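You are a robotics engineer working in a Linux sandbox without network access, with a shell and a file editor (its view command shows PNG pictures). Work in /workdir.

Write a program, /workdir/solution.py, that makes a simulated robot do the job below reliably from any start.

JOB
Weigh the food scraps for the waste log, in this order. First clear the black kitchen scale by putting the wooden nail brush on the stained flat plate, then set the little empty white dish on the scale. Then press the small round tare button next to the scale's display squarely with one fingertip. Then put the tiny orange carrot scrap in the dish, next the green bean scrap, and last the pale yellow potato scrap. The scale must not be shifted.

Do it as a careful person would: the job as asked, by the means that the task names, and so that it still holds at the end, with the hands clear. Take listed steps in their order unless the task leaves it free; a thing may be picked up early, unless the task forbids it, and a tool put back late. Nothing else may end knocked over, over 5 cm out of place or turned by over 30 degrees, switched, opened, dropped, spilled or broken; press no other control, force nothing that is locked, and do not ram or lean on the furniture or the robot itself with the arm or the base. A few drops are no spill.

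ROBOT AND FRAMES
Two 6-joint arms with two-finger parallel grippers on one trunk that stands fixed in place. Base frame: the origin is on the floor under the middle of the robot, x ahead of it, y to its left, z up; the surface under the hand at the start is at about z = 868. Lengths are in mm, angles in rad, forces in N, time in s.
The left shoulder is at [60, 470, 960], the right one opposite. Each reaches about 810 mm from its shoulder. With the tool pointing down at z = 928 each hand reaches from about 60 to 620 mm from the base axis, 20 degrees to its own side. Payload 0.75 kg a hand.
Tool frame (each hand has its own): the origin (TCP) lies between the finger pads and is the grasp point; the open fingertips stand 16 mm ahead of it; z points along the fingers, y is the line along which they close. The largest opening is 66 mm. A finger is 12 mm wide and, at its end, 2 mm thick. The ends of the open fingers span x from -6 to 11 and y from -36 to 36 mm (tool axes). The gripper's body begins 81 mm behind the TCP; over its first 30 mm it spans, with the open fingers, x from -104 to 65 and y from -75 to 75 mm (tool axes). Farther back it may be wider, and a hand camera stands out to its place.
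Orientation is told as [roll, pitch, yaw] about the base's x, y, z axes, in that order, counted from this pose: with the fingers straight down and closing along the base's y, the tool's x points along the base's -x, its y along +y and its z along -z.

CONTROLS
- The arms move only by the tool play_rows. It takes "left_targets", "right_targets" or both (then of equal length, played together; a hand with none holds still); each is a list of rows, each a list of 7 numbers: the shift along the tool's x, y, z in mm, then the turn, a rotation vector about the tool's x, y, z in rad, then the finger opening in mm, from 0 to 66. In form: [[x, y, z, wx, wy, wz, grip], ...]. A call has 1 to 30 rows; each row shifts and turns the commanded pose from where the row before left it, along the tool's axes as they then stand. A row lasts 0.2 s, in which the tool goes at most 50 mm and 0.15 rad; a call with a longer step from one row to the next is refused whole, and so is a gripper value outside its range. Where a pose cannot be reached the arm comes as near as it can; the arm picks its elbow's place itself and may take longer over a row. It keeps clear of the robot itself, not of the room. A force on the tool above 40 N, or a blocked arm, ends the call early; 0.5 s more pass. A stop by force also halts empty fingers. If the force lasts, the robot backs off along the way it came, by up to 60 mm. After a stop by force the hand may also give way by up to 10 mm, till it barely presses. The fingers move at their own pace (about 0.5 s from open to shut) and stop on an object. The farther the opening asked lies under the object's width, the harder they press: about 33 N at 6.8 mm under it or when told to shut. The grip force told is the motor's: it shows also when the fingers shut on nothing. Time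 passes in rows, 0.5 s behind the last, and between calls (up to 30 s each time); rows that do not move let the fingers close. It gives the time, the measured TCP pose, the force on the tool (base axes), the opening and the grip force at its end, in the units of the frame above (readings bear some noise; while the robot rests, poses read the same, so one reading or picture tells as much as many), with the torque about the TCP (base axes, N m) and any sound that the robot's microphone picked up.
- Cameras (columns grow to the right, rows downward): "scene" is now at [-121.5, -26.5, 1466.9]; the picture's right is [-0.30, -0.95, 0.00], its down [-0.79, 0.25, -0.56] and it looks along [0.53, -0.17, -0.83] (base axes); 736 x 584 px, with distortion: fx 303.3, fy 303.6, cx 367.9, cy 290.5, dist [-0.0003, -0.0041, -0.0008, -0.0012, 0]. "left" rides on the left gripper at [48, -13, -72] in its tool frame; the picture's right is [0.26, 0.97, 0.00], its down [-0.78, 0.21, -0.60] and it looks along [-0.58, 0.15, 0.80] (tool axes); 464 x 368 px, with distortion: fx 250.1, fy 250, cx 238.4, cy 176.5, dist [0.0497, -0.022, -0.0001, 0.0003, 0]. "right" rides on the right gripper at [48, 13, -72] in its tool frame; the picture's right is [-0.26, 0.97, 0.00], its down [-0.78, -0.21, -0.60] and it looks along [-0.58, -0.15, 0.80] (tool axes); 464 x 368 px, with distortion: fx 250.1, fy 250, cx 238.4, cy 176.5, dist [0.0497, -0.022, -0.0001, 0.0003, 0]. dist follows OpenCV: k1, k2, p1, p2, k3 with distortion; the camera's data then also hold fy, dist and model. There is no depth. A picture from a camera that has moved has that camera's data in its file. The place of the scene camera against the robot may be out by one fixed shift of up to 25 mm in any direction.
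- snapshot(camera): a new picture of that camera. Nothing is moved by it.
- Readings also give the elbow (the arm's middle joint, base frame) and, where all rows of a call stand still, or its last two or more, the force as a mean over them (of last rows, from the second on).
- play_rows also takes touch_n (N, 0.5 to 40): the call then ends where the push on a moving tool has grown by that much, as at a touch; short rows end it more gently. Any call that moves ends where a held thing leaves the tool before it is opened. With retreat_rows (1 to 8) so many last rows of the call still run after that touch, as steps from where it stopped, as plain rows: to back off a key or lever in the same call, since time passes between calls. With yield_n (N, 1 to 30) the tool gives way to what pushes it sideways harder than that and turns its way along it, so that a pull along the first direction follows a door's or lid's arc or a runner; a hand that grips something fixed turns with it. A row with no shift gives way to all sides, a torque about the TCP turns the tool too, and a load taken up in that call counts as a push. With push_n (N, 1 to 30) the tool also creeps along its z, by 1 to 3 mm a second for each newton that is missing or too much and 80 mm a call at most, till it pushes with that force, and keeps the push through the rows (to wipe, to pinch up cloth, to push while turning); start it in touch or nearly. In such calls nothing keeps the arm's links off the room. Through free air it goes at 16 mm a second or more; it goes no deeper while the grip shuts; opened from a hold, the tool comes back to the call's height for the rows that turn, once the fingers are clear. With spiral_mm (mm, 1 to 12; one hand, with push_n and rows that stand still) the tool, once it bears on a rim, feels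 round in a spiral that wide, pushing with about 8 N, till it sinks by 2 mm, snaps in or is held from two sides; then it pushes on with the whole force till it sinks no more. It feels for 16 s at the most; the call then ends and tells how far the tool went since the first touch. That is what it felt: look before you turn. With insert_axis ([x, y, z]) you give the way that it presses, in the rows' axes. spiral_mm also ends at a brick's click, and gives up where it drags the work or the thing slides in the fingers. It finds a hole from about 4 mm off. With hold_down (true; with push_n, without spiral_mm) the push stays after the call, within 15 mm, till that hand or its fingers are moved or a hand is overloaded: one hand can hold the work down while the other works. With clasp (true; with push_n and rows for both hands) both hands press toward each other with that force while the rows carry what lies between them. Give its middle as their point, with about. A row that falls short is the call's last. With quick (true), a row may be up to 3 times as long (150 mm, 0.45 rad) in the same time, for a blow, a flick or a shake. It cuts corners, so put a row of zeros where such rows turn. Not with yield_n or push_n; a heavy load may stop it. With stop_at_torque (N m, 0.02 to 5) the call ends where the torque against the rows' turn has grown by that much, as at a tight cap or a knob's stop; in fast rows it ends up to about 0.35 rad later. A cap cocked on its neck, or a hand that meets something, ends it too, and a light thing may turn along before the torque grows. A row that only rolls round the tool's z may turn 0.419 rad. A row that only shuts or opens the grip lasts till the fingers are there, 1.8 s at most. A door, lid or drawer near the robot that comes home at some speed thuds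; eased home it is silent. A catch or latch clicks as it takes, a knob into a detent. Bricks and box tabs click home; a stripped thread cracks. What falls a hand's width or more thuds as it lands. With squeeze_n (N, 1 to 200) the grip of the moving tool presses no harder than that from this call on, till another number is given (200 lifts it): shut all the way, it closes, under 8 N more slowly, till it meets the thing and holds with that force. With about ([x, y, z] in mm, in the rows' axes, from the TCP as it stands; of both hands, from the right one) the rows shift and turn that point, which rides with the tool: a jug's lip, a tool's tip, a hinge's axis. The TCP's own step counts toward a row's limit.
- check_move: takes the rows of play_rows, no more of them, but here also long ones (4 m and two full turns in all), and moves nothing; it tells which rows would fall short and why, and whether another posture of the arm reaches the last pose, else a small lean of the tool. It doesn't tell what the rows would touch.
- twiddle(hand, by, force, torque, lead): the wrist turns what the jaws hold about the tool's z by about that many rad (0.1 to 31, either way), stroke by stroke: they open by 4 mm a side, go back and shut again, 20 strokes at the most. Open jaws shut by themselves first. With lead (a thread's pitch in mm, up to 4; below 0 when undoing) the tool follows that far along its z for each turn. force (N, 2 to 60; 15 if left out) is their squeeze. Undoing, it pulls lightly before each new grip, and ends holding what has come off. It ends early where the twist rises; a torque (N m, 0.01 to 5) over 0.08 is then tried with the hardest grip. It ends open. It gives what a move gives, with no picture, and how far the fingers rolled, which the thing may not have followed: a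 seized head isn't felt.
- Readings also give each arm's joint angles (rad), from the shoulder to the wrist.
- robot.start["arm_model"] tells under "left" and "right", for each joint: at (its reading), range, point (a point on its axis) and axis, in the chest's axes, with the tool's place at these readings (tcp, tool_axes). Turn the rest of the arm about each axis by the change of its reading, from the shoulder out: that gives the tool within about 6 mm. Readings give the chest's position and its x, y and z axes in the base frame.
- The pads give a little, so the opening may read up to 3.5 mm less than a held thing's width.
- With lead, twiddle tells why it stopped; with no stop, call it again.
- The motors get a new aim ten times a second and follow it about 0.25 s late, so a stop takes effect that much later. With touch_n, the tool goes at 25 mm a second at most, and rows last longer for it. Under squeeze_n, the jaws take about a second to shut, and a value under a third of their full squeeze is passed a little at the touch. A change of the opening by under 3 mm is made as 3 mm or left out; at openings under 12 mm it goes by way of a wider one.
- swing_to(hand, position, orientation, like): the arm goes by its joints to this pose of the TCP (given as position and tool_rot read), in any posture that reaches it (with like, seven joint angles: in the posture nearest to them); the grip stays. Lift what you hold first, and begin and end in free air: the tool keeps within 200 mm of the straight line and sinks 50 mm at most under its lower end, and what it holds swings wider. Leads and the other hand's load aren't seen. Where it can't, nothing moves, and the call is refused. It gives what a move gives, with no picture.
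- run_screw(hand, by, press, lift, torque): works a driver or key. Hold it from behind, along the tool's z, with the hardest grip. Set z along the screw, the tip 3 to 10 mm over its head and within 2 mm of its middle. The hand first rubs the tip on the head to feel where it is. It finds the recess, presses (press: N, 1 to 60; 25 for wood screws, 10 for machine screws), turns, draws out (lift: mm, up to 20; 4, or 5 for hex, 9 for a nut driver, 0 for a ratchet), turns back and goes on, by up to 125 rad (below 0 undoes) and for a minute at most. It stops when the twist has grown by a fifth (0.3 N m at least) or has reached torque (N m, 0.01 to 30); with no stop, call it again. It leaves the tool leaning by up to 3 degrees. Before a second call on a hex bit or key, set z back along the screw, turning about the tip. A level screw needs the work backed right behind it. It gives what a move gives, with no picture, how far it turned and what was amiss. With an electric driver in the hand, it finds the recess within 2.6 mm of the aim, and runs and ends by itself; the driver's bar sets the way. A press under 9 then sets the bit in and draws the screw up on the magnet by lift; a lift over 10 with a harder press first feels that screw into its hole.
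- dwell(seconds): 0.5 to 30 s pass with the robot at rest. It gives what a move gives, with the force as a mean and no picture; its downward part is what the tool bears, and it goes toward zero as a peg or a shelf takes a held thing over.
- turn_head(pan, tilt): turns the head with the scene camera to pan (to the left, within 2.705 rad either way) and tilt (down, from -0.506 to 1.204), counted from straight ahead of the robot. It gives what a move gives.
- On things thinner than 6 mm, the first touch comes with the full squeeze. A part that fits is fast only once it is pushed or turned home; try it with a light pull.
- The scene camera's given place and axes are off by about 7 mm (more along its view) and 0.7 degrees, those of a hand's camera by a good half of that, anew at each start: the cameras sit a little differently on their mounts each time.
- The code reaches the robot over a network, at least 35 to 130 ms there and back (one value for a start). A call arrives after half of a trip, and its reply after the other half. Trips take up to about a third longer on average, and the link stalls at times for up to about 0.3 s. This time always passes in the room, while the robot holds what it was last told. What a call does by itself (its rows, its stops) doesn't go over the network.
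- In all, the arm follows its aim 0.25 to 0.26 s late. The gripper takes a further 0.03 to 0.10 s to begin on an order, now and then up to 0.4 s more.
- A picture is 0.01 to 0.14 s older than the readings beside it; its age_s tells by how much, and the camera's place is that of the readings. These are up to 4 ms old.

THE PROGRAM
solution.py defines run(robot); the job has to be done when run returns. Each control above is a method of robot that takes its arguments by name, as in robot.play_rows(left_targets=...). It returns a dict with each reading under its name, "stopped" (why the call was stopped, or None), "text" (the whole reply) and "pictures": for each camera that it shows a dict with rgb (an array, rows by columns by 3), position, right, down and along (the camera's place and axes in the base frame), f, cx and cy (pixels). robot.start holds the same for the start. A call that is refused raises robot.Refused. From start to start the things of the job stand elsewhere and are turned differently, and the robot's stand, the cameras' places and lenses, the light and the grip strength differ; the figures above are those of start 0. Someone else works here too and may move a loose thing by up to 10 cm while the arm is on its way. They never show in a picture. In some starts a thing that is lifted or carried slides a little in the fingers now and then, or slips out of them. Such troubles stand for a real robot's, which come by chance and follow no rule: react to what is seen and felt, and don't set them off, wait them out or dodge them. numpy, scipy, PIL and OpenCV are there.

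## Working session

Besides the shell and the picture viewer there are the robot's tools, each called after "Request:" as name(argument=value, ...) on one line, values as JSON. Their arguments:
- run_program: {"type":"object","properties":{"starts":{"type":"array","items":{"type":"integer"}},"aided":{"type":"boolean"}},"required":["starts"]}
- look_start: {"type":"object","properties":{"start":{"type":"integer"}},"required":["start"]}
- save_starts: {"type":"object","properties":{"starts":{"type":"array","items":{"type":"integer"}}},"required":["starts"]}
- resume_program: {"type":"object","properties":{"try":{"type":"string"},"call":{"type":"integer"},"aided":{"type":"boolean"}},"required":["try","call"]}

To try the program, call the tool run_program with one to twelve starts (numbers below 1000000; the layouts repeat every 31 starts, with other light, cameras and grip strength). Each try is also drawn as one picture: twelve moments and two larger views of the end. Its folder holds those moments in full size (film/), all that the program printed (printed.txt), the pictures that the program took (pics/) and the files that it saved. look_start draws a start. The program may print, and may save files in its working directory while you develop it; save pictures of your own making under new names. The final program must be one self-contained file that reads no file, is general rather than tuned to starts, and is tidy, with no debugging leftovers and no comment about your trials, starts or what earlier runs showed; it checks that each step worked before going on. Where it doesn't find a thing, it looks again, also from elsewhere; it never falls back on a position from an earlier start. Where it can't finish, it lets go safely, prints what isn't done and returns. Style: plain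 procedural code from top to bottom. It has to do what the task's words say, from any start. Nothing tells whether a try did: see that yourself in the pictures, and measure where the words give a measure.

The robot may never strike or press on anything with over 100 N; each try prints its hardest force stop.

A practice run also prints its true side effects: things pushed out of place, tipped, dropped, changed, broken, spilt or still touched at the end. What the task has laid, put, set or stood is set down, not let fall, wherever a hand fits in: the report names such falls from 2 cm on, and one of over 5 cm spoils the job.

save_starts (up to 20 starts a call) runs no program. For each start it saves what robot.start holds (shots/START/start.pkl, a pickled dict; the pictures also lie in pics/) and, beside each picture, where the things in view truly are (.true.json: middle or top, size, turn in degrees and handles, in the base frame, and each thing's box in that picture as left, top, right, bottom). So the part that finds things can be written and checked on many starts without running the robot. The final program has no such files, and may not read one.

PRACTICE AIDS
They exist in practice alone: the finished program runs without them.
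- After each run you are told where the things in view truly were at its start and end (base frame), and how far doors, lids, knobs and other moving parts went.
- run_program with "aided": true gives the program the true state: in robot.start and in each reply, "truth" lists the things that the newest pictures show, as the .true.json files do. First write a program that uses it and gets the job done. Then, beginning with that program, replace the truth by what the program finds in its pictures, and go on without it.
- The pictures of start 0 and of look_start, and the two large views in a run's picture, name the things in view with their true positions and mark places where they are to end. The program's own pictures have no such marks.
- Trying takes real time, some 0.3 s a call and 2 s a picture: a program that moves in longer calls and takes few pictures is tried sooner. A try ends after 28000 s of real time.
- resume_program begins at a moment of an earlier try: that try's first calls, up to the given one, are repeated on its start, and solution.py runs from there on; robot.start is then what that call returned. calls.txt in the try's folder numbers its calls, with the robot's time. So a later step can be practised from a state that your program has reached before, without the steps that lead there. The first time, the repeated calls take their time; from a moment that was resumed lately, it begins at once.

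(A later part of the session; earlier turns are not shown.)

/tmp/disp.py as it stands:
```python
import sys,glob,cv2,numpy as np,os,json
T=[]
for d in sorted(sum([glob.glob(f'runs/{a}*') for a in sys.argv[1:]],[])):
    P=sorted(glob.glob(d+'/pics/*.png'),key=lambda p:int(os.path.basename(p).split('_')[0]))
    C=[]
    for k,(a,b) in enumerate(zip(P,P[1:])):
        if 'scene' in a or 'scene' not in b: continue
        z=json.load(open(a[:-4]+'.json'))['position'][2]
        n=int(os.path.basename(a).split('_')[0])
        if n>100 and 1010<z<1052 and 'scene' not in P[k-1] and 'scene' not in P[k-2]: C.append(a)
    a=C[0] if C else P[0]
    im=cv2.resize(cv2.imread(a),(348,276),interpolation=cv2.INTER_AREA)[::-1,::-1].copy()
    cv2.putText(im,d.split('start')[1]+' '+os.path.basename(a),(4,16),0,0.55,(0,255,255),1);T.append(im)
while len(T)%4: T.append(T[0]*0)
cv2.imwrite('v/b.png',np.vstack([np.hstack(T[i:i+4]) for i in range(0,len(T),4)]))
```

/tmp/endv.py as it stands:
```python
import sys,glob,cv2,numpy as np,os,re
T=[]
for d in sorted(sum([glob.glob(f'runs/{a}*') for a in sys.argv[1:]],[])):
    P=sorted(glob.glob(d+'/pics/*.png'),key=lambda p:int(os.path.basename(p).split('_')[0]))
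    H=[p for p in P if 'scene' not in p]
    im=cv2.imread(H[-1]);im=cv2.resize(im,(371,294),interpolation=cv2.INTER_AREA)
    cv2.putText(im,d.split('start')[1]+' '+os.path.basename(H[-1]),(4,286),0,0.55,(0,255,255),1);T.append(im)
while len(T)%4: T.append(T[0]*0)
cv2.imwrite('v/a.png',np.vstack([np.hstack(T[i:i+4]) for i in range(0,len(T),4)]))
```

View /workdir/v/b.png

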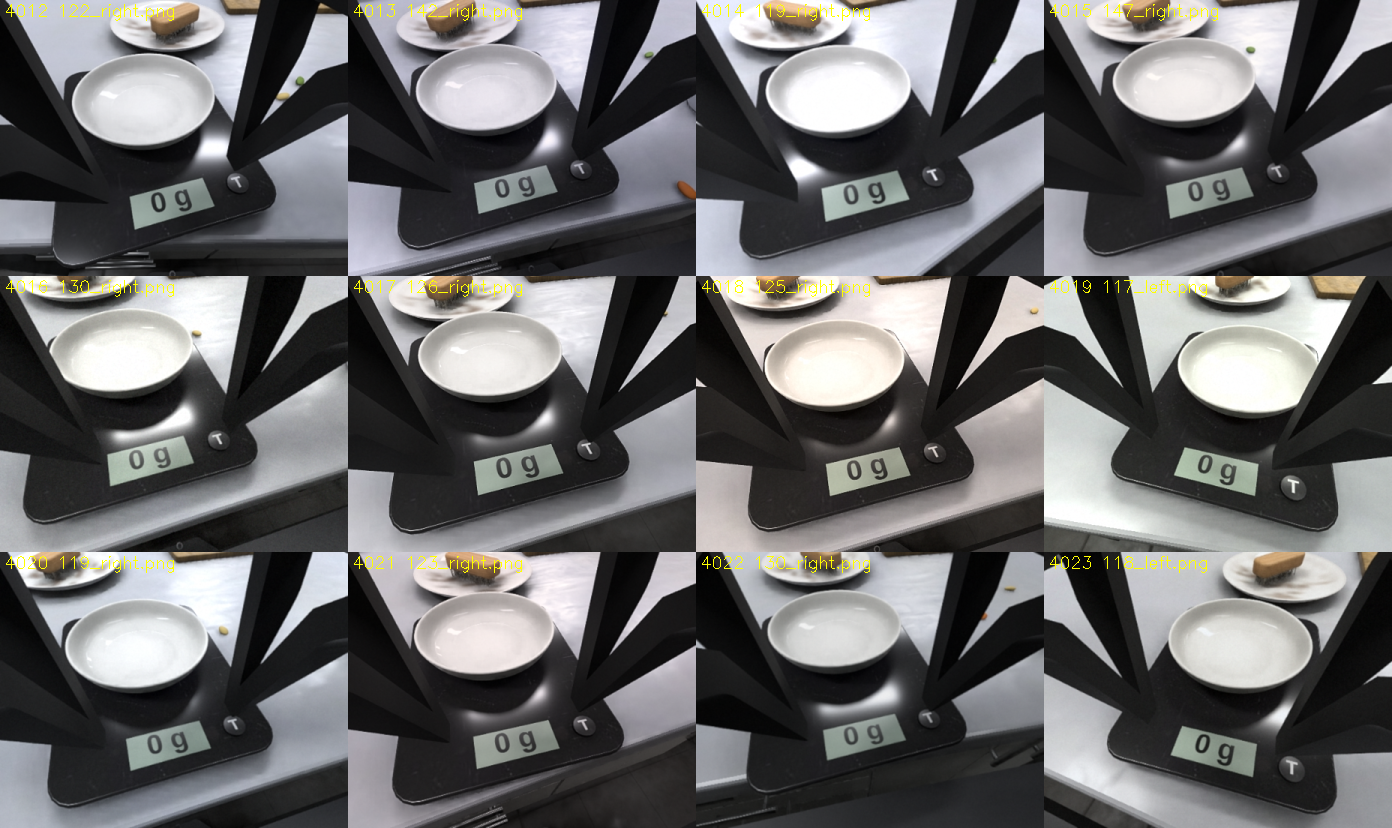

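View /workdir/runs/052_start4013/film.png

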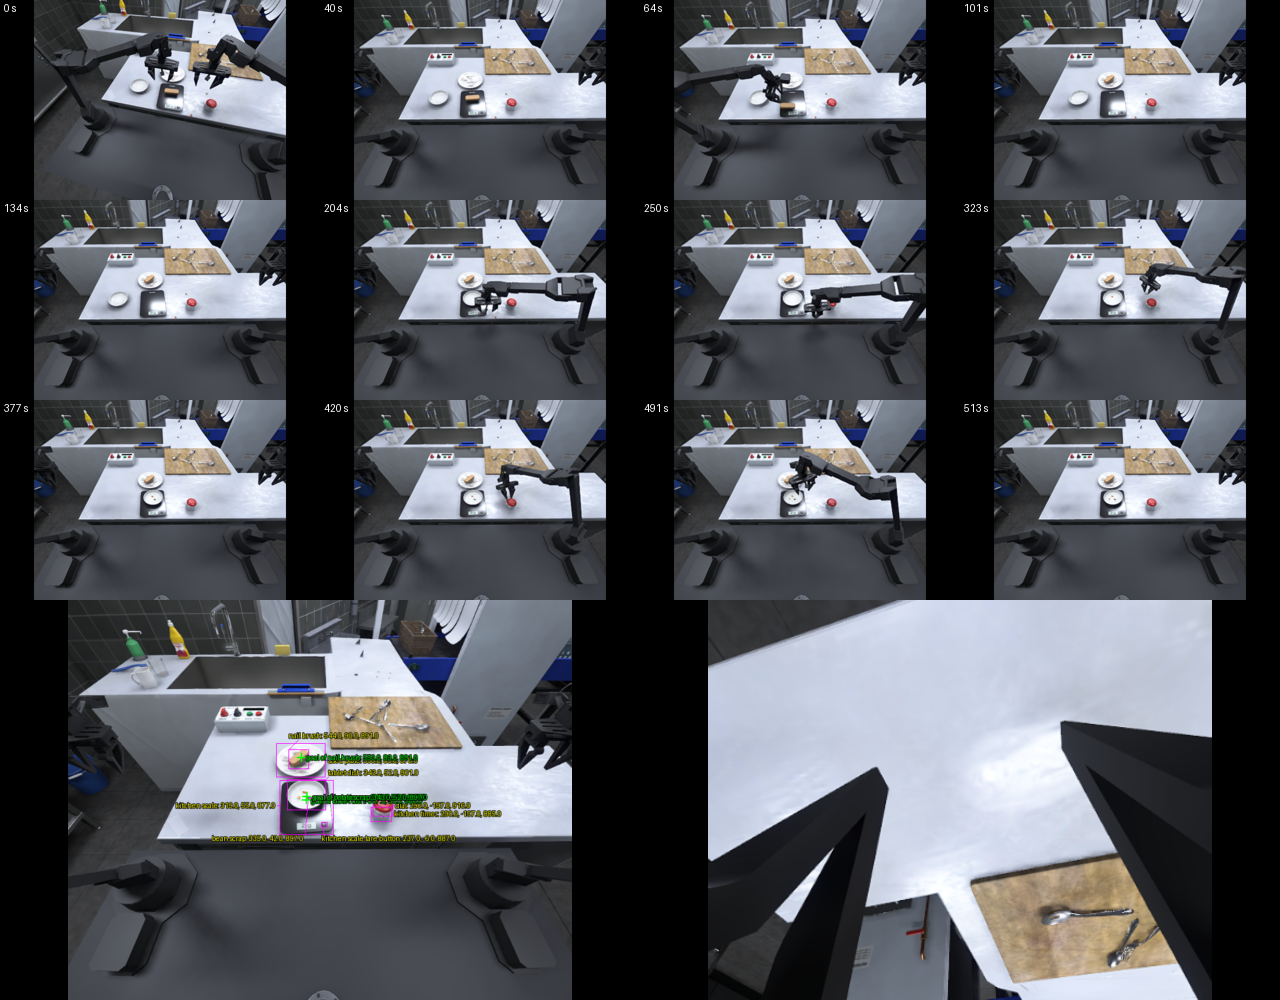

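Request:
run_program(starts=[4024,4025,4026,4027,4028,4029,4030,4031,4032,4033,4034,4035], aided=false)

```text
start 4024: the program ran to its end; ended at 406 s after 263 calls; force stops 0; side effects: potato scrap was let fall 3 cm into its place; picture: runs/053_start4024/film.png
truly, at the start (base frame, mm): nail brush middle [395.0, -25.0, 903.0], turned -90.0 degrees; used plate middle [649.0, 67.0, 878.0], turned 67.0 degrees; tablet dish middle [400.0, 282.0, 883.0], turned 113.0 degrees; kitchen scale pan top [395.0, -25.0, 886.0], turned -90.0 degrees; kitchen scale tare button middle [291.0, -80.0, 887.0], slid to -0.0 (shut 0.0, open 2.0); carrot scrap middle [455.0, -277.0, 871.0], turned -160.0 degrees; bean scrap middle [427.0, -239.0, 871.0], turned -39.0 degrees; potato scrap middle [484.0, -200.0, 871.0], turned 79.0 degrees; kitchen scale middle [377.0, -25.0, 877.0], turned -90.0 degrees; dial middle [340.0, -294.0, 916.0], turned to 0.0 degrees (shut 0.0, open 355.0); kitchen timer middle [340.0, -294.0, 885.0], turned -90.0 degrees; top bench drawer unit drawer middle [518.0, 250.0, 744.0], slid to 0.0 (shut 0.0, open 475.0)
truly, at the end (base frame, mm): nail brush middle [633.0, 68.0, 891.0], turned -36.0 degrees; used plate middle [649.0, 67.0, 878.0], turned 67.0 degrees; tablet dish middle [401.0, -27.0, 901.0], turned 86.0 degrees; kitchen scale pan top [395.0, -25.0, 886.0], turned -90.0 degrees; kitchen scale tare button middle [291.0, -80.0, 887.0], slid to -0.0 (shut 0.0, open 2.0); carrot scrap middle [397.0, -8.0, 897.0], turned -119.0 degrees; bean scrap middle [418.0, -25.0, 897.0], turned 53.0 degrees; potato scrap middle [413.0, -44.0, 897.0], turned 107.0 degrees; kitchen scale middle [377.0, -25.0, 877.0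], turned -90.0 degrees; dial middle [340.0, -294.0, 916.0], turned to 0.0 degrees (shut 0.0, open 355.0); kitchen timer middle [340.0, -294.0, 885.0], turned -90.0 degrees
truly, parts that move: kitchen scale tare button slides from 0 (shut) to 2 (open) mm: -0 at the start, -0 to 2 on the way, -0 at the end; dial turns from 0 (shut) to 355 (open) degrees: 0 at the start, 0 to 0 on the way, 0 at the end; top bench drawer unit drawer slides from 0 (shut) to 475 (open) mm: 0 at the start, 0 to 0 on the way, 0 at the end; second bench drawer unit drawer slides from 0 (shut) to 475 (open) mm: 0 at the start, 0 to 0 on the way, 0 at the end; red stop button slides from 0 (shut) to 4 (open) mm: -0 at the start, -0 to -0 on the way, -0 at the end; green wash button slides from 0 (shut) to 4 (open) mm: -0 at the start, -0 to -0 on the way, -0 at the end; belt switch turns from 0 (shut) to 50 (open) degrees: 0 at the start, 0 to 0 on the way, 0 at the end; left bench cupboard door turns from 0 (shut) to 108 (open) degrees: 0 at the start, 0 to 0 on the way, 0 at the end
At 313 s a move was stopped in row 6 (right hand): the held thing left the tool.
At 381 s a move was stopped in row 22 (right hand): the held thing left the tool.
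Done: the brush is on the plate, the scale is tared and the three scraps are in the dish.

start 4025: the program ran to its end; ended at 655 s after 473 calls; force stops 0; side effects: none; picture: runs/053_start4025/film.png
truly, at the start (base frame, mm): nail brush middle [398.0, 209.0, 903.0], turned -90.0 degrees; used plate middle [632.0, 244.0, 878.0], turned -94.0 degrees; tablet dish middle [398.0, 389.0, 883.0], turned -13.0 degrees; kitchen scale pan top [398.0, 209.0, 886.0], turned -90.0 degrees; kitchen scale tare button middle [294.0, 154.0, 887.0], slid to -0.0 (shut 0.0, open 2.0); carrot scrap middle [378.0, 101.0, 871.0], turned 131.0 degrees; bean scrap middle [447.0, -83.0, 871.0], turned 39.0 degrees; potato scrap middle [454.0, -26.0, 871.0], turned 154.0 degrees; kitchen scale middle [380.0, 209.0, 877.0], turned -90.0 degrees; dial middle [340.0, -71.0, 916.0], turned to 0.0 degrees (shut 0.0, open 355.0); kitchen timer middle [340.0, -71.0, 885.0], turned -90.0 degrees; top bench drawer unit drawer middle [518.0, 350.0, 744.0], slid to 0.0 (shut 0.0, open 475.0)
truly, at the end (base frame, mm): nail brush middle [629.0, 241.0, 891.0], turned -22.0 degrees; used plate middle [632.0, 244.0, 878.0], turned -94.0 degrees; tablet dish middle [400.0, 214.0, 901.0], turned -37.0 degrees; kitchen scale pan top [398.0, 209.0, 886.0], turned -90.0 degrees; kitchen scale tare button middle [294.0, 154.0, 887.0], slid to -0.0 (shut 0.0, open 2.0); carrot scrap middle [423.0, 220.0, 897.0], turned 145.0 degrees; bean scrap middle [400.0, 201.0, 897.0], turned 142.0 degrees; potato scrap middle [391.0, 229.0, 897.0], turned 142.0 degrees; kitchen scale middle [380.0, 209.0, 877.0], turned -90.0 degrees
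truly, parts that move: kitchen scale tare button slides from 0 (shut) to 2 (open) mm: -0 at the start, -0 to 2 on the way, -0 at the end; dial turns from 0 (shut) to 355 (open) degrees: 0 at the start, 0 to 0 on the way, 0 at the end; top bench drawer unit drawer slides from 0 (shut) to 475 (open) mm: 0 at the start, 0 to 0 on the way, 0 at the end; second bench drawer unit drawer slides from 0 (shut) to 475 (open) mm: 0 at the start, 0 to 0 on the way, 0 at the end; green wash button slides from 0 (shut) to 4 (open) mm: -0 at the start, -0 to -0 on the way, -0 at the end; red stop button slides from 0 (shut) to 4 (open) mm: -0 at the start, -0 to -0 on the way, -0 at the end; belt switch turns from 0 (shut) to 50 (open) degrees: 0 at the start, 0 to 0 on the way, 0 at the end; left bench cupboard door turns from 0 (shut) to 108 (open) degrees: 0 at the start, 0 to 0 on the way, 0 at the end
At 367 s a move was stopped in row 5 (left hand): the held thing left the tool.
Done: the brush is on the plate, the scale is tared and the three scraps are in the dish.

start 4026: the program ran to its end; ended at 424 s after 297 calls; force stops 0; side effects: none; picture: runs/053_start4026/film.png
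truly, at the start (base frame, mm): nail brush middle [300.0, 41.0, 903.0], turned -94.0 degrees; used plate middle [597.0, 110.0, 878.0], turned -60.0 degrees; tablet dish middle [311.0, 342.0, 883.0], turned -79.0 degrees; kitchen scale pan top [300.0, 41.0, 886.0], turned -94.0 degrees; kitchen scale tare button middle [193.0, -7.0, 887.0], slid to -0.0 (shut 0.0, open 2.0); carrot scrap middle [420.0, -186.0, 871.0], turned -108.0 degrees; bean scrap middle [421.0, -116.0, 871.0], turned 38.0 degrees; potato scrap middle [394.0, -76.0, 871.0], turned -152.0 degrees; kitchen scale middle [282.0, 42.0, 877.0], turned -94.0 degrees; dial middle [290.0, -216.0, 916.0], turned to 0.0 degrees (shut 0.0, open 355.0); kitchen timer middle [290.0, -216.0, 885.0], turned -90.0 degrees; top bench drawer unit drawer middle [468.0, 300.0, 744.0], slid to 0.0 (shut 0.0, open 475.0)
truly, at the end (base frame, mm): nail brush middle [606.0, 121.0, 891.0], turned -34.0 degrees; used plate middle [597.0, 110.0, 878.0], turned -60.0 degrees; tablet dish middle [303.0, 49.0, 901.0], turned -112.0 degrees; kitchen scale pan top [300.0, 41.0, 886.0], turned -94.0 degrees; kitchen scale tare button middle [193.0, -7.0, 887.0], slid to -0.0 (shut 0.0, open 2.0); carrot scrap middle [324.0, 57.0, 897.0], turned -112.0 degrees; bean scrap middle [301.0, 34.0, 897.0], turned 64.0 degrees; potato scrap middle [284.0, 74.0, 897.0], turned -109.0 degrees; kitchen scale middle [282.0, 42.0, 877.0], turned -94.0 degrees; dial middle [290.0, -216.0, 916.0], turned to 0.0 degrees (shut 0.0, open 355.0); kitchen timer middle [290.0, -216.0, 885.0], turned -90.0 degrees
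truly, parts that move: kitchen scale tare button slides from 0 (shut) to 2 (open) mm: -0 at the start, -0 to 2 on the way, -0 at the end; dial turns from 0 (shut) to 355 (open) degrees: 0 at the start, 0 to 0 on the way, 0 at the end; top bench drawer unit drawer slides from 0 (shut) to 475 (open) mm: 0 at the start, 0 to 0 on the way, 0 at the end; second bench drawer unit drawer slides from 0 (shut) to 475 (open) mm: 0 at the start, 0 to 0 on the way, 0 at the end; red stop button slides from 0 (shut) to 4 (open) mm: -0 at the start, -0 to -0 on the way, -0 at the end; green wash button slides from 0 (shut) to 4 (open) mm: -0 at the start, -0 to -0 on the way, -0 at the end; belt switch turns from 0 (shut) to 50 (open) degrees: 0 at the start, 0 to 0 on the way, 0 at the end; left bench cupboard door turns from 0 (shut) to 108 (open) degrees: 0 at the start, 0 to 0 on the way, 0 at the end
Done: the brush is on the plate, the scale is tared and the three scraps are in the dish.

start 4027: the program ran to its end; ended at 381 s after 267 calls; force stops 0; side effects: none; picture: runs/053_start4027/film.png
truly, at the start (base frame, mm): nail brush middle [348.0, 79.0, 903.0], turned -90.0 degrees; used plate middle [615.0, 94.0, 878.0], turned 179.0 degrees; tablet dish middle [369.0, 253.0, 883.0], turned 82.0 degrees; kitchen scale pan top [348.0, 79.0, 886.0], turned -90.0 degrees; kitchen scale tare button middle [244.0, 24.0, 887.0], slid to -0.0 (shut 0.0, open 2.0); carrot scrap middle [294.0, -127.0, 871.0], turned 83.0 degrees; bean scrap middle [382.0, -83.0, 871.0], turned -11.0 degrees; potato scrap middle [378.0, -250.0, 871.0], turned 7.0 degrees; kitchen scale middle [330.0, 79.0, 877.0], turned -90.0 degrees; dial middle [290.0, -201.0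, 916.0], turned to 0.0 degrees (shut 0.0, open 355.0); kitchen timer middle [290.0, -201.0, 885.0], turned -90.0 degrees; top bench drawer unit drawer middle [468.0, 200.0, 744.0], slid to 0.0 (shut 0.0, open 475.0)
truly, at the end (base frame, mm): nail brush middle [610.0, 107.0, 891.0], turned -35.0 degrees; used plate middle [615.0, 94.0, 878.0], turned 179.0 degrees; tablet dish middle [359.0, 75.0, 901.0], turned 61.0 degrees; kitchen scale pan top [348.0, 79.0, 886.0], turned -90.0 degrees; kitchen scale tare button middle [244.0, 24.0, 887.0], slid to -0.0 (shut 0.0, open 2.0); carrot scrap middle [379.0, 88.0, 897.0], turned 77.0 degrees; bean scrap middle [359.0, 69.0, 897.0], turned 77.0 degrees; potato scrap middle [355.0, 91.0, 897.0], turned 78.0 degrees; kitchen scale middle [330.0, 79.0, 877.0], turned -90.0 degrees; dial middle [290.0, -201.0, 916.0], turned to 0.0 degrees (shut 0.0, open 355.0); kitchen timer middle [290.0, -201.0, 885.0], turned -90.0 degrees
truly, parts that move: kitchen scale tare button slides from 0 (shut) to 2 (open) mm: -0 at the start, -0 to 2 on the way, -0 at the end; dial turns from 0 (shut) to 355 (open) degrees: 0 at the start, 0 to 0 on the way, 0 at the end; top bench drawer unit drawer slides from 0 (shut) to 475 (open) mm: 0 at the start, 0 to 0 on the way, 0 at the end; second bench drawer unit drawer slides from 0 (shut) to 475 (open) mm: 0 at the start, 0 to 0 on the way, 0 at the end; green wash button slides from 0 (shut) to 4 (open) mm: -0 at the start, -0 to -0 on the way, -0 at the end; red stop button slides from 0 (shut) to 4 (open) mm: -0 at the start, -0 to -0 on the way, -0 at the end; belt switch turns from 0 (shut) to 50 (open) degrees: 0 at the start, 0 to 0 on the way, 0 at the end; main switch turns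 from 0 (shut) to 90 (open) degrees: 0 at the start, 0 to 0 on the way, 0 at the end
Done: the brush is on the plate, the scale is tared and the three scraps are in the dish.

start 4028: the program ran to its end; ended at 414 s after 285 calls; force stops 0; side effects: none; picture: runs/053_start4028/film.png
truly, at the start (base frame, mm): nail brush middle [415.0, -50.0, 903.0], turned -90.0 degrees; used plate middle [658.0, -48.0, 878.0], turned 84.0 degrees; tablet dish middle [491.0, 174.0, 883.0], turned -19.0 degrees; kitchen scale pan top [415.0, -50.0, 886.0], turned -90.0 degrees; kitchen scale tare button middle [311.0, -105.0, 887.0], slid to -0.0 (shut 0.0, open 2.0); carrot scrap middle [403.0, -261.0, 871.0], turned 5.0 degrees; bean scrap middle [368.0, -164.0, 871.0], turned 22.0 degrees; potato scrap middle [539.0, -296.0, 871.0], turned -152.0 degrees; kitchen scale middle [397.0, -50.0, 877.0], turned -90.0 degrees; dial middle [357.0, -330.0, 916.0], turned to 0.0 degrees (shut 0.0, open 355.0); kitchen timer middle [357.0, -330.0, 885.0], turned -90.0 degrees
truly, at the end (base frame, mm): nail brush middle [631.0, -58.0, 891.0], turned -144.0 degrees; used plate middle [658.0, -48.0, 878.0], turned 84.0 degrees; tablet dish middle [420.0, -47.0, 901.0], turned -35.0 degrees; kitchen scale pan top [415.0, -50.0, 886.0], turned -90.0 degrees; kitchen scale tare button middle [311.0, -105.0, 887.0], slid to -0.0 (shut 0.0, open 2.0); kitchen scale middle [397.0, -50.0, 877.0], turned -90.0 degrees; dial middle [357.0, -330.0, 916.0], turned to 0.0 degrees (shut 0.0, open 355.0); kitchen timer middle [357.0, -330.0, 885.0], turned -90.0 degrees
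truly, parts that move: kitchen scale tare button slides from 0 (shut) to 2 (open) mm: -0 at the start, -0 to 2 on the way, -0 at the end; dial turns from 0 (shut) to 355 (open) degrees: 0 at the start, 0 to 0 on the way, 0 at the end; top bench drawer unit drawer slides from 0 (shut) to 475 (open) mm: 0 at the start, 0 to 0 on the way, 0 at the end; second bench drawer unit drawer slides from 0 (shut) to 475 (open) mm: 0 at the start, 0 to 0 on the way, 0 at the end; red stop button slides from 0 (shut) to 4 (open) mm: -0 at the start, -0 to -0 on the way, -0 at the end; green wash button slides from 0 (shut) to 4 (open) mm: -0 at the start, -0 to -0 on the way, -0 at the end; third bench drawer unit drawer slides from 0 (shut) to 475 (open) mm: 0 at the start, 0 to 0 on the way, 0 at the end; left bench cupboard door turns from 0 (shut) to 108 (open) degrees: 0 at the start, 0 to 0 on the way, 0 at the end
Done: the brush is on the plate, the scale is tared and the three scraps are in the dish.

start 4029: the program ran to its end; ended at 360 s after 244 calls; force stops 0; side effects: none; picture: runs/053_start4029/film.png
truly, at the start (base frame, mm): nail brush middle [320.0, -8.0, 903.0], turned -76.0 degrees; used plate middle [550.0, 23.0, 878.0], turned 3.0 degrees; tablet dish middle [325.0, 232.0, 883.0], turned 42.0 degrees; kitchen scale pan top [320.0, -8.0, 886.0], turned -76.0 degrees; kitchen scale tare button middle [232.0, -86.0, 887.0], slid to -0.0 (shut 0.0, open 2.0); carrot scrap middle [298.0, -179.0, 871.0], turned -161.0 degrees; bean scrap middle [464.0, -237.0, 871.0], turned 2.0 degrees; potato scrap middle [318.0, -142.0, 871.0], turned 85.0 degrees; kitchen scale middle [303.0, -12.0, 877.0], turned -76.0 degrees; dial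 middle [261.0, -280.0, 916.0], turned to 0.0 degrees (shut 0.0, open 355.0); kitchen timer middle [261.0, -280.0, 885.0], turned -90.0 degrees; top bench drawer unit drawer middle [468.0, 200.0, 744.0], slid to 0.0 (shut 0.0, open 475.0)
truly, at the end (base frame, mm): nail brush middle [542.0, 28.0, 891.0], turned -43.0 degrees; used plate middle [550.0, 23.0, 878.0], turned 3.0 degrees; tablet dish middle [318.0, -3.0, 901.0], turned 28.0 degrees; kitchen scale pan top [321.0, -8.0, 886.0], turned -76.0 degrees; kitchen scale tare button middle [232.0, -86.0, 887.0], slid to -0.0 (shut 0.0, open 2.0); carrot scrap middle [314.0, 15.0, 897.0], turned -115.0 degrees; bean scrap middle [338.0, 3.0, 897.0], turned 56.0 degrees; potato scrap middle [307.0, 5.0, 897.0], turned 93.0 degrees; kitchen scale middle [303.0, -12.0, 877.0], turned -76.0 degrees; dial middle [261.0, -280.0, 916.0], turned to 0.0 degrees (shut 0.0, open 355.0); kitchen timer middle [261.0, -280.0, 885.0], turned -90.0 degrees
truly, parts that move: kitchen scale tare button slides from 0 (shut) to 2 (open) mm: -0 at the start, -0 to 2 on the way, -0 at the end; dial turns from 0 (shut) to 355 (open) degrees: 0 at the start, 0 to 0 on the way, 0 at the end; top bench drawer unit drawer slides from 0 (shut) to 475 (open) mm: 0 at the start, 0 to 0 on the way, 0 at the end; second bench drawer unit drawer slides from 0 (shut) to 475 (open) mm: 0 at the start, 0 to 0 on the way, 0 at the end; red stop button slides from 0 (shut) to 4 (open) mm: -0 at the start, -0 to -0 on the way, -0 at the end; green wash button slides from 0 (shut) to 4 (open) mm: -0 at the start, -0 to -0 on the way, -0 at the end; left bench cupboard door turns from 0 (shut) to 108 (open) degrees: 0 at the start, 0 to 0 on the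 way, 0 at the end
Done: the brush is on the plate, the scale is tared and the three scraps are in the dish.

start 4030: the program ran to its end; ended at 378 s after 262 calls; force stops 0; side effects: none; picture: runs/053_start4030/film.png
truly, at the start (base frame, mm): nail brush middle [342.0, -137.0, 903.0], turned -86.0 degrees; used plate middle [640.0, -128.0, 878.0], turned 53.0 degrees; tablet dish middle [407.0, 52.0, 883.0], turned -166.0 degrees; kitchen scale pan top [342.0, -137.0, 886.0], turned -86.0 degrees; kitchen scale tare button middle [242.0, -199.0, 887.0], slid to -0.0 (shut 0.0, open 2.0); bean scrap middle [388.0, -303.0, 871.0], turned 76.0 degrees; potato scrap middle [405.0, -484.0, 871.0], turned 180.0 degrees; kitchen scale middle [324.0, -138.0, 877.0], turned -86.0 degrees; dial middle [290.0, -454.0, 916.0], turned to 0.0 degrees (shut 0.0, open 355.0); kitchen timer middle [290.0, -454.0, 885.0], turned -90.0 degrees; fork middle [749.0, -559.0, 890.0], turned 20.0 degrees
truly, at the end (base frame, mm): nail brush middle [643.0, -125.0, 891.0], turned -149.0 degrees; used plate middle [640.0, -128.0, 878.0], turned 53.0 degrees; tablet dish middle [337.0, -132.0, 901.0], turned 177.0 degrees; kitchen scale pan top [342.0, -137.0, 886.0], turned -86.0 degrees; kitchen scale tare button middle [243.0, -199.0, 887.0], slid to -0.0 (shut 0.0, open 2.0); carrot scrap middle [337.0, -117.0, 897.0], turned 48.0 degrees; potato scrap middle [322.0, -141.0, 897.0], turned -131.0 degrees; kitchen scale middle [324.0, -138.0, 877.0], turned -86.0 degrees; dial middle [290.0, -454.0, 916.0], turned to 0.0 degrees (shut 0.0, open 355.0); kitchen timer middle [290.0, -454.0, 885.0], turned -90.0 degrees
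truly, parts that move: kitchen scale tare button slides from 0 (shut) to 2 (open) mm: -0 at the start, -0 to 2 on the way, -0 at the end; dial turns from 0 (shut) to 355 (open) degrees: 0 at the start, 0 to 0 on the way, 0 at the end; top bench drawer unit drawer slides from 0 (shut) to 475 (open) mm: 0 at the start, 0 to 0 on the way, 0 at the end; second bench drawer unit drawer slides from 0 (shut) to 475 (open) mm: 0 at the start, 0 to 0 on the way, 0 at the end; red stop button slides from 0 (shut) to 4 (open) mm: -0 at the start, -0 to -0 on the way, -0 at the end; green wash button slides from 0 (shut) to 4 (open) mm: -0 at the start, -0 to -0 on the way, -0 at the end; belt switch turns from 0 (shut) to 50 (open) degrees: 0 at the start, 0 to 0 on the way, 0 at the end; left bench cupboard door turns from 0 (shut) to 108 (open) degrees: 0 at the start, 0 to 0 on the way, 0 at the end
Done: the brush is on the plate, the scale is tared and the three scraps are in the dish.

start 4031: the program ran to its end; ended at 393 s after 257 calls; force stops 0; side effects: none; picture: runs/053_start4031/film.png
truly, at the start (base frame, mm): nail brush middle [371.0, -10.0, 903.0], turned -76.0 degrees; used plate middle [600.0, -25.0, 878.0], turned -90.0 degrees; tablet dish middle [412.0, 202.0, 883.0], turned -105.0 degrees; kitchen scale pan top [371.0, -10.0, 886.0], turned -76.0 degrees; kitchen scale tare button middle [284.0, -88.0, 887.0], slid to -0.0 (shut 0.0, open 2.0); carrot scrap middle [515.0, -175.0, 871.0], turned 65.0 degrees; bean scrap middle [327.0, -230.0, 871.0], turned 87.0 degrees; potato scrap middle [478.0, -245.0, 871.0], turned -125.0 degrees; kitchen scale middle [354.0, -14.0, 877.0], turned -76.0 degrees; dial middle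 [340.0, -305.0, 916.0], turned to 0.0 degrees (shut 0.0, open 355.0); kitchen timer middle [340.0, -305.0, 885.0], turned -90.0 degrees; top bench drawer unit drawer middle [518.0, 100.0, 744.0], slid to 0.0 (shut 0.0, open 475.0)
truly, at the end (base frame, mm): nail brush middle [580.0, -24.0, 891.0], turned -140.0 degrees; used plate middle [600.0, -25.0, 878.0], turned -90.0 degrees; tablet dish middle [369.0, -9.0, 901.0], turned -126.0 degrees; kitchen scale pan top [371.0, -10.0, 886.0], turned -76.0 degrees; kitchen scale tare button middle [284.0, -88.0, 887.0], slid to -0.0 (shut 0.0, open 2.0); carrot scrap middle [367.0, 12.0, 897.0], turned 60.0 degrees; bean scrap middle [393.0, -8.0, 897.0], turned 59.0 degrees; potato scrap middle [365.0, -18.0, 897.0], turned -121.0 degrees; kitchen scale middle [354.0, -14.0, 877.0], turned -76.0 degrees; dial middle [340.0, -305.0, 916.0], turned to 0.0 degrees (shut 0.0, open 355.0); kitchen timer middle [340.0, -305.0, 885.0], turned -90.0 degrees
truly, parts that move: kitchen scale tare button slides from 0 (shut) to 2 (open) mm: -0 at the start, -0 to 2 on the way, -0 at the end; dial turns from 0 (shut) to 355 (open) degrees: 0 at the start, 0 to 0 on the way, 0 at the end; top bench drawer unit drawer slides from 0 (shut) to 475 (open) mm: 0 at the start, 0 to 0 on the way, 0 at the end; second bench drawer unit drawer slides from 0 (shut) to 475 (open) mm: 0 at the start, 0 to 0 on the way, 0 at the end; red stop button slides from 0 (shut) to 4 (open) mm: -0 at the start, -0 to -0 on the way, -0 at the end; green wash button slides from 0 (shut) to 4 (open) mm: -0 at the start, -0 to -0 on the way, -0 at the end; left bench cupboard door turns from 0 (shut) to 108 (open) degrees: 0 at the start, 0 to 0 on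 the way, 0 at the end
Done: the brush is on the plate, the scale is tared and the three scraps are in the dish.

start 4032: the program ran to its end; ended at 408 s after 266 calls; force stops 0; side effects: none; picture: runs/053_start4032/film.png
truly, at the start (base frame, mm): nail brush middle [379.0, -49.0, 903.0], turned -101.0 degrees; used plate middle [645.0, -64.0, 878.0], turned -177.0 degrees; tablet dish middle [408.0, 195.0, 883.0], turned -35.0 degrees; kitchen scale pan top [379.0, -49.0, 886.0], turned -101.0 degrees; kitchen scale tare button middle [266.0, -82.0, 887.0], slid to -0.0 (shut 0.0, open 2.0); carrot scrap middle [394.0, -317.0, 871.0], turned -114.0 degrees; bean scrap middle [291.0, -293.0, 871.0], turned 118.0 degrees; potato scrap middle [448.0, -237.0, 871.0], turned -76.0 degrees; kitchen scale middle [361.0, -45.0, 877.0], turned -101.0 degrees; dial middle [290.0, -371.0, 916.0], turned to 0.0 degrees (shut 0.0, open 355.0); kitchen timer middle [290.0, -371.0, 885.0], turned -90.0 degrees; top bench drawer unit drawer middle [468.0, 150.0, 744.0], slid to 0.0 (shut 0.0, open 475.0)
truly, at the end (base frame, mm): nail brush middle [634.0, -68.0, 891.0], turned -144.0 degrees; used plate middle [645.0, -64.0, 878.0], turned -177.0 degrees; tablet dish middle [377.0, -43.0, 901.0], turned -52.0 degrees; kitchen scale pan top [379.0, -48.0, 886.0], turned -101.0 degrees; kitchen scale tare button middle [266.0, -82.0, 887.0], slid to -0.0 (shut 0.0, open 2.0); kitchen scale middle [361.0, -45.0, 877.0], turned -101.0 degrees; dial middle [290.0, -371.0, 916.0], turned to 0.0 degrees (shut 0.0, open 355.0); kitchen timer middle [290.0, -371.0, 885.0], turned -90.0 degrees
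truly, parts that move: kitchen scale tare button slides from 0 (shut) to 2 (open) mm: -0 at the start, -0 to 2 on the way, -0 at the end; dial turns from 0 (shut) to 355 (open) degrees: 0 at the start, 0 to 0 on the way, 0 at the end; top bench drawer unit drawer slides from 0 (shut) to 475 (open) mm: 0 at the start, 0 to 0 on the way, 0 at the end; second bench drawer unit drawer slides from 0 (shut) to 475 (open) mm: 0 at the start, 0 to 0 on the way, 0 at the end; red stop button slides from 0 (shut) to 4 (open) mm: -0 at the start, -0 to -0 on the way, -0 at the end; green wash button slides from 0 (shut) to 4 (open) mm: -0 at the start, -0 to -0 on the way, -0 at the end; belt switch turns from 0 (shut) to 50 (open) degrees: 0 at the start, 0 to 0 on the way, 0 at the end; left bench cupboard door turns from 0 (shut) to 108 (open) degrees: 0 at the start, 0 to 0 on the way, 0 at the end
Done: the brush is on the plate, the scale is tared and the three scraps are in the dish.

start 4033: the program ran to its end; ended at 407 s after 264 calls; force stops 0; side effects: none; picture: runs/053_start4033/film.png
truly, at the start (base frame, mm): nail brush middle [348.0, 39.0, 903.0], turned -90.0 degrees; used plate middle [647.0, 54.0, 878.0], turned 19.0 degrees; tablet dish middle [346.0, 227.0, 883.0], turned 107.0 degrees; kitchen scale pan top [348.0, 39.0, 886.0], turned -90.0 degrees; kitchen scale tare button middle [244.0, -16.0, 887.0], slid to -0.0 (shut 0.0, open 2.0); carrot scrap middle [402.0, -182.0, 871.0], turned -167.0 degrees; bean scrap middle [315.0, -96.0, 871.0], turned -33.0 degrees; potato scrap middle [378.0, -250.0, 871.0], turned 54.0 degrees; kitchen scale middle [330.0, 39.0, 877.0], turned -90.0 degrees; dial middle [290.0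, -241.0, 916.0], turned to 0.0 degrees (shut 0.0, open 355.0); kitchen timer middle [290.0, -241.0, 885.0], turned -90.0 degrees; top bench drawer unit drawer middle [468.0, 300.0, 744.0], slid to 0.0 (shut 0.0, open 475.0)
truly, at the end (base frame, mm): nail brush middle [635.0, 63.0, 891.0], turned -35.0 degrees; used plate middle [647.0, 54.0, 878.0], turned 19.0 degrees; tablet dish middle [346.0, 45.0, 901.0], turned 94.0 degrees; kitchen scale pan top [348.0, 39.0, 886.0], turned -90.0 degrees; kitchen scale tare button middle [244.0, -16.0, 887.0], slid to -0.0 (shut 0.0, open 2.0); carrot scrap middle [362.0, 54.0, 897.0], turned -118.0 degrees; bean scrap middle [340.0, 39.0, 897.0], turned 61.0 degrees; potato scrap middle [341.0, 66.0, 897.0], turned 155.0 degrees; kitchen scale middle [330.0, 39.0, 877.0], turned -90.0 degrees; dial middle [290.0, -241.0, 916.0], turned to 0.0 degrees (shut 0.0, open 355.0); kitchen timer middle [290.0, -241.0, 885.0], turned -90.0 degrees
truly, parts that move: kitchen scale tare button slides from 0 (shut) to 2 (open) mm: -0 at the start, -0 to 2 on the way, -0 at the end; dial turns from 0 (shut) to 355 (open) degrees: 0 at the start, 0 to 0 on the way, 0 at the end; top bench drawer unit drawer slides from 0 (shut) to 475 (open) mm: 0 at the start, 0 to 0 on the way, 0 at the end; second bench drawer unit drawer slides from 0 (shut) to 475 (open) mm: 0 at the start, 0 to 0 on the way, 0 at the end; red stop button slides from 0 (shut) to 4 (open) mm: -0 at the start, -0 to -0 on the way, -0 at the end; green wash button slides from 0 (shut) to 4 (open) mm: -0 at the start, -0 to -0 on the way, -0 at the end; left bench cupboard door turns from 0 (shut) to 108 (open) degrees: 0 at the start, 0 to 0 on the way, 0 at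 the end; right bench cupboard door turns from 0 (shut) to 108 (open) degrees: 0 at the start, 0 to 0 on the way, 0 at the end
Done: the brush is on the plate, the scale is tared and the three scraps are in the dish.

start 4034: the program ran to its end; ended at 387 s after 257 calls; force stops 0; side effects: none; picture: runs/053_start4034/film.png
truly, at the start (base frame, mm): nail brush middle [333.0, 38.0, 903.0], turned -101.0 degrees; used plate middle [602.0, 72.0, 878.0], turned 139.0 degrees; tablet dish middle [360.0, 312.0, 883.0], turned 14.0 degrees; kitchen scale pan top [333.0, 38.0, 886.0], turned -101.0 degrees; kitchen scale tare button middle [220.0, 3.0, 887.0], slid to -0.0 (shut 0.0, open 2.0); carrot scrap middle [358.0, -147.0, 871.0], turned 170.0 degrees; bean scrap middle [447.0, -152.0, 871.0], turned 176.0 degrees; potato scrap middle [353.0, -202.0, 871.0], turned -94.0 degrees; kitchen scale middle [315.0, 41.0, 877.0], turned -101.0 degrees; dial middle [290.0, -240.0, 916.0], turned to 0.0 degrees (shut 0.0, open 355.0); kitchen timer middle [290.0, -240.0, 885.0], turned -90.0 degrees; top bench drawer unit drawer middle [468.0, 200.0, 744.0], slid to 0.0 (shut 0.0, open 475.0)
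truly, at the end (base frame, mm): nail brush middle [602.0, 81.0, 891.0], turned -36.0 degrees; used plate middle [602.0, 72.0, 878.0], turned 139.0 degrees; tablet dish middle [342.0, 44.0, 901.0], turned -8.0 degrees; kitchen scale pan top [333.0, 38.0, 886.0], turned -101.0 degrees; kitchen scale tare button middle [220.0, 3.0, 887.0], slid to -0.0 (shut 0.0, open 2.0); carrot scrap middle [362.0, 49.0, 897.0], turned -121.0 degrees; bean scrap middle [341.0, 34.0, 897.0], turned -111.0 degrees; potato scrap middle [339.0, 63.0, 897.0], turned -37.0 degrees; kitchen scale middle [315.0, 41.0, 877.0], turned -101.0 degrees; dial middle [290.0, -240.0, 916.0], turned to 0.0 degrees (shut 0.0, open 355.0); kitchen timer middle [290.0, -240.0, 885.0], turned -90.0 degrees
truly, parts that move: kitchen scale tare button slides from 0 (shut) to 2 (open) mm: -0 at the start, -0 to 2 on the way, -0 at the end; dial turns from 0 (shut) to 355 (open) degrees: 0 at the start, 0 to 0 on the way, 0 at the end; top bench drawer unit drawer slides from 0 (shut) to 475 (open) mm: 0 at the start, 0 to 0 on the way, 0 at the end; second bench drawer unit drawer slides from 0 (shut) to 475 (open) mm: 0 at the start, 0 to 0 on the way, 0 at the end; red stop button slides from 0 (shut) to 4 (open) mm: -0 at the start, -0 to -0 on the way, -0 at the end; green wash button slides from 0 (shut) to 4 (open) mm: -0 at the start, -0 to -0 on the way, -0 at the end; belt switch turns from 0 (shut) to 50 (open) degrees: 0 at the start, 0 to 0 on the way, 0 at the end; main switch turns from 0 (shut) to 90 (open) degrees: 0 at the start, 0 to 0 on the way, 0 at the end
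Done: the brush is on the plate, the scale is tared and the three scraps are in the dish.

start 4035: the program ran to its end; ended at 444 s after 298 calls; force stops 0; side effects: none; picture: runs/053_start4035/film.png
truly, at the start (base frame, mm): nail brush middle [330.0, 20.0, 903.0], turned -84.0 degrees; used plate middle [583.0, 60.0, 878.0], turned 94.0 degrees; tablet dish middle [395.0, 315.0, 883.0], turned 175.0 degrees; kitchen scale pan top [330.0, 20.0, 886.0], turned -84.0 degrees; kitchen scale tare button middle [233.0, -46.0, 887.0], slid to -0.0 (shut 0.0, open 2.0); carrot scrap middle [340.0, -126.0, 871.0], turned -26.0 degrees; bean scrap middle [364.0, -207.0, 871.0], turned -109.0 degrees; potato scrap middle [394.0, -225.0, 871.0], turned -65.0 degrees; kitchen scale middle [312.0, 18.0, 877.0], turned -84.0 degrees; dial middle [290.0, -233.0, 916.0], turned to 0.0 degrees (shut 0.0, open 355.0); kitchen timer middle [290.0, -233.0, 885.0], turned -90.0 degrees; top bench drawer unit drawer middle [468.0, 200.0, 744.0], slid to 0.0 (shut 0.0, open 475.0)
truly, at the end (base frame, mm): nail brush middle [572.0, 60.0, 891.0], turned -37.0 degrees; used plate middle [583.0, 60.0, 878.0], turned 94.0 degrees; tablet dish middle [341.0, 22.0, 901.0], turned 144.0 degrees; kitchen scale pan top [330.0, 20.0, 886.0], turned -84.0 degrees; kitchen scale tare button middle [233.0, -46.0, 887.0], slid to -0.0 (shut 0.0, open 2.0); carrot scrap middle [359.0, 24.0, 897.0], turned 67.0 degrees; bean scrap middle [335.0, 10.0, 897.0], turned -29.0 degrees; potato scrap middle [336.0, 44.0, 897.0], turned 74.0 degrees; kitchen scale middle [312.0, 18.0, 877.0], turned -84.0 degrees; dial middle [290.0, -233.0, 916.0], turned to 0.0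 degrees (shut 0.0, open 355.0); kitchen timer middle [290.0, -233.0, 885.0], turned -90.0 degrees
truly, parts that move: kitchen scale tare button slides from 0 (shut) to 2 (open) mm: -0 at the start, -0 to 2 on the way, -0 at the end; dial turns from 0 (shut) to 355 (open) degrees: 0 at the start, 0 to 0 on the way, 0 at the end; top bench drawer unit drawer slides from 0 (shut) to 475 (open) mm: 0 at the start, 0 to 0 on the way, 0 at the end; second bench drawer unit drawer slides from 0 (shut) to 475 (open) mm: 0 at the start, 0 to 0 on the way, 0 at the end; red stop button slides from 0 (shut) to 4 (open) mm: -0 at the start, -0 to -0 on the way, -0 at the end; green wash button slides from 0 (shut) to 4 (open) mm: -0 at the start, -0 to -0 on the way, -0 at the end; belt switch turns from 0 (shut) to 50 (open) degrees: 0 at the start, 0 to 0 on the way, 0 at the end; left bench cupboard door turns from 0 (shut) to 108 (open) degrees: 0 at the start, 0 to 0 on the way, 0 at the end
At 342 s a move was stopped in row 7 (right hand): the held thing left the tool.
Done: the brush is on the plate, the scale is tared and the three scraps are in the dish.
```

```bash
cd /workdir && python3 /tmp/endv.py 053 && python3 /tmp/disp.py 053 && cmp solution.py final_v7.py && cmp solution.py runs/053_start4035/solution.py && echo same; grep -nE "DBG|truth|open\(|pickle|imwrite|np\.load|aided|trial|start [0-9]" solution.py; grep -n "print(" solution.py; awk 'length>120' solution.py | wc -l; python3 /tmp/unused.py 2>&1 | tail -5; grep -c "left the tool" runs/05[23]*/printed.txt | grep -v ":0"; grep -h "a move was" runs/05[23]*/printed.txt | wc -l
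```

```text
same
646:            print(f"At {reply['t']:.0f} s a move was {reply['stopped'].split(';')[0]}.")
822:        print(f"The scale has shifted by {distance(scale.place, job.scale.place):.0f} mm.")
1568:        print(f"The {arm.hand} arm could not be withdrawn: {refusal}")
1588:        print("Done: the brush is on the plate, the scale is tared and the three scraps are in the dish.")
1590:        print(f"Stopped: {problem}. Not done: {', '.join(undone)}.")
0
unused top ['run']
unused attrs set()
runs/052_start4013/printed.txt:1
runs/052_start4015/printed.txt:1
runs/052_start4016/printed.txt:1
runs/052_start4020/printed.txt:1
runs/053_start4024/printed.txt:2
runs/053_start4025/printed.txt:1
runs/053_start4035/printed.txt:1
8
```

View /workdir/v/a.png

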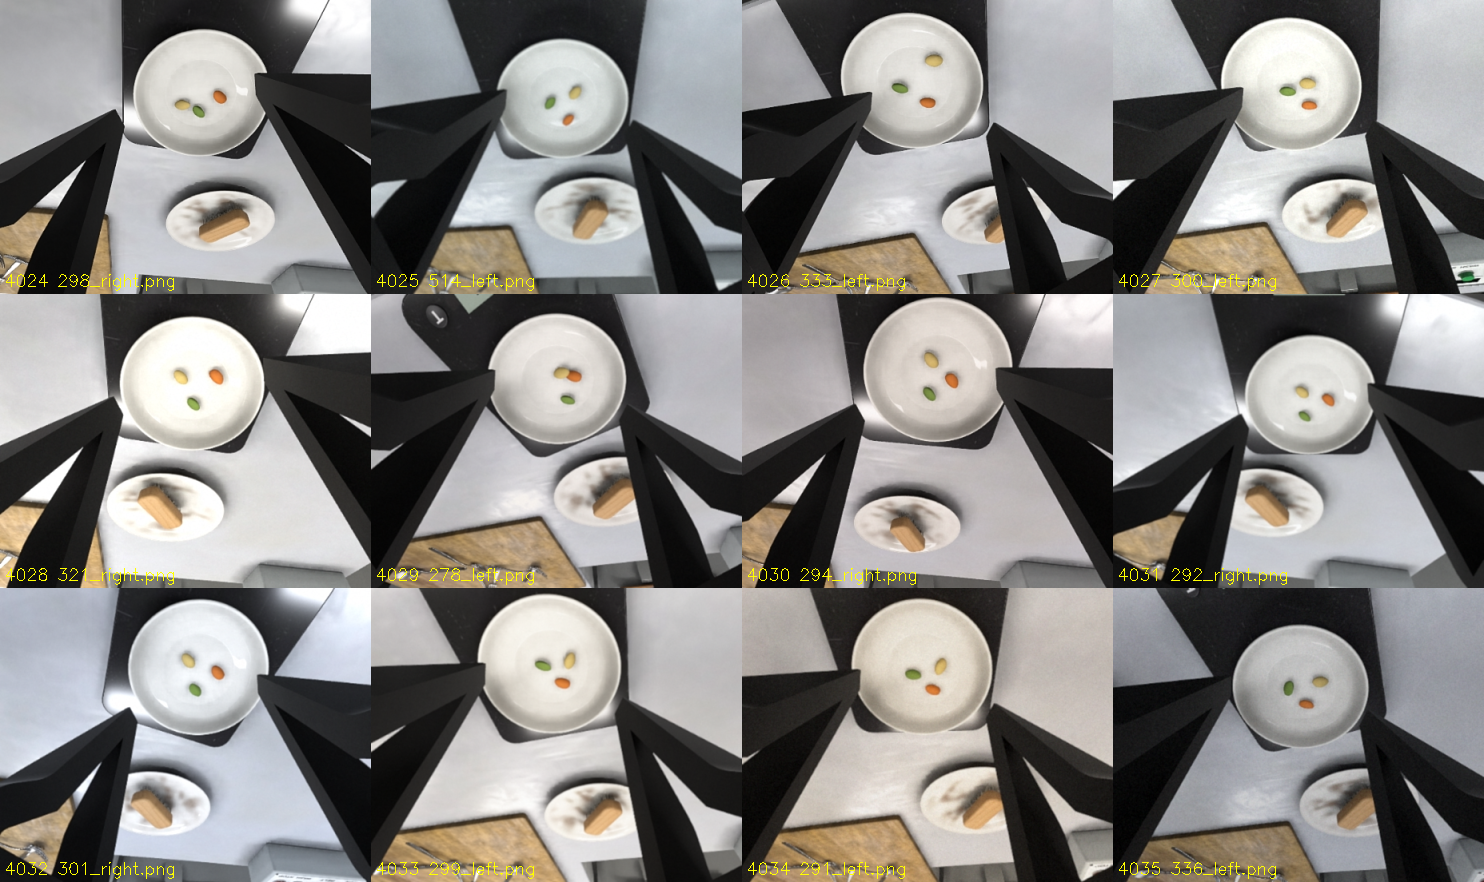

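View /workdir/v/b.png

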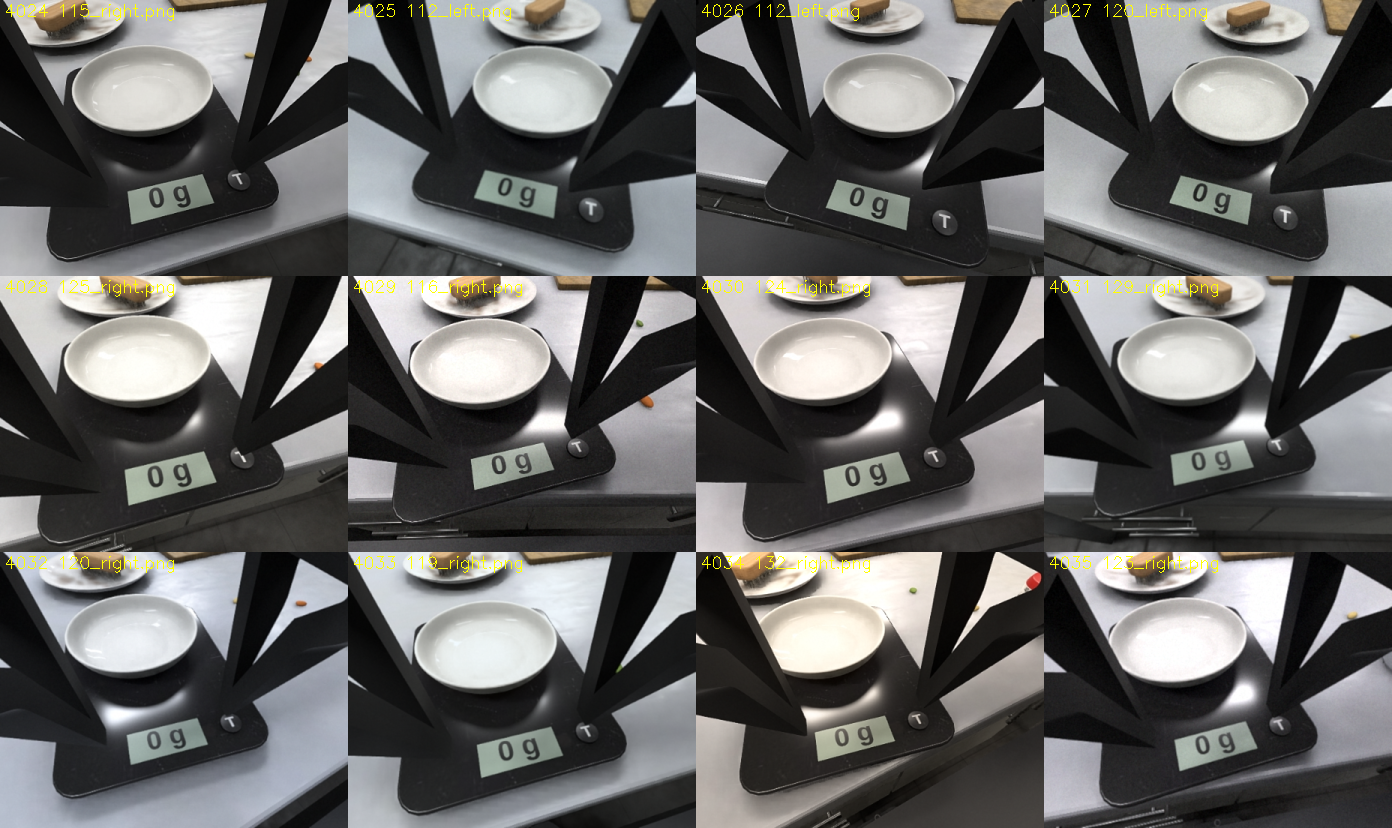

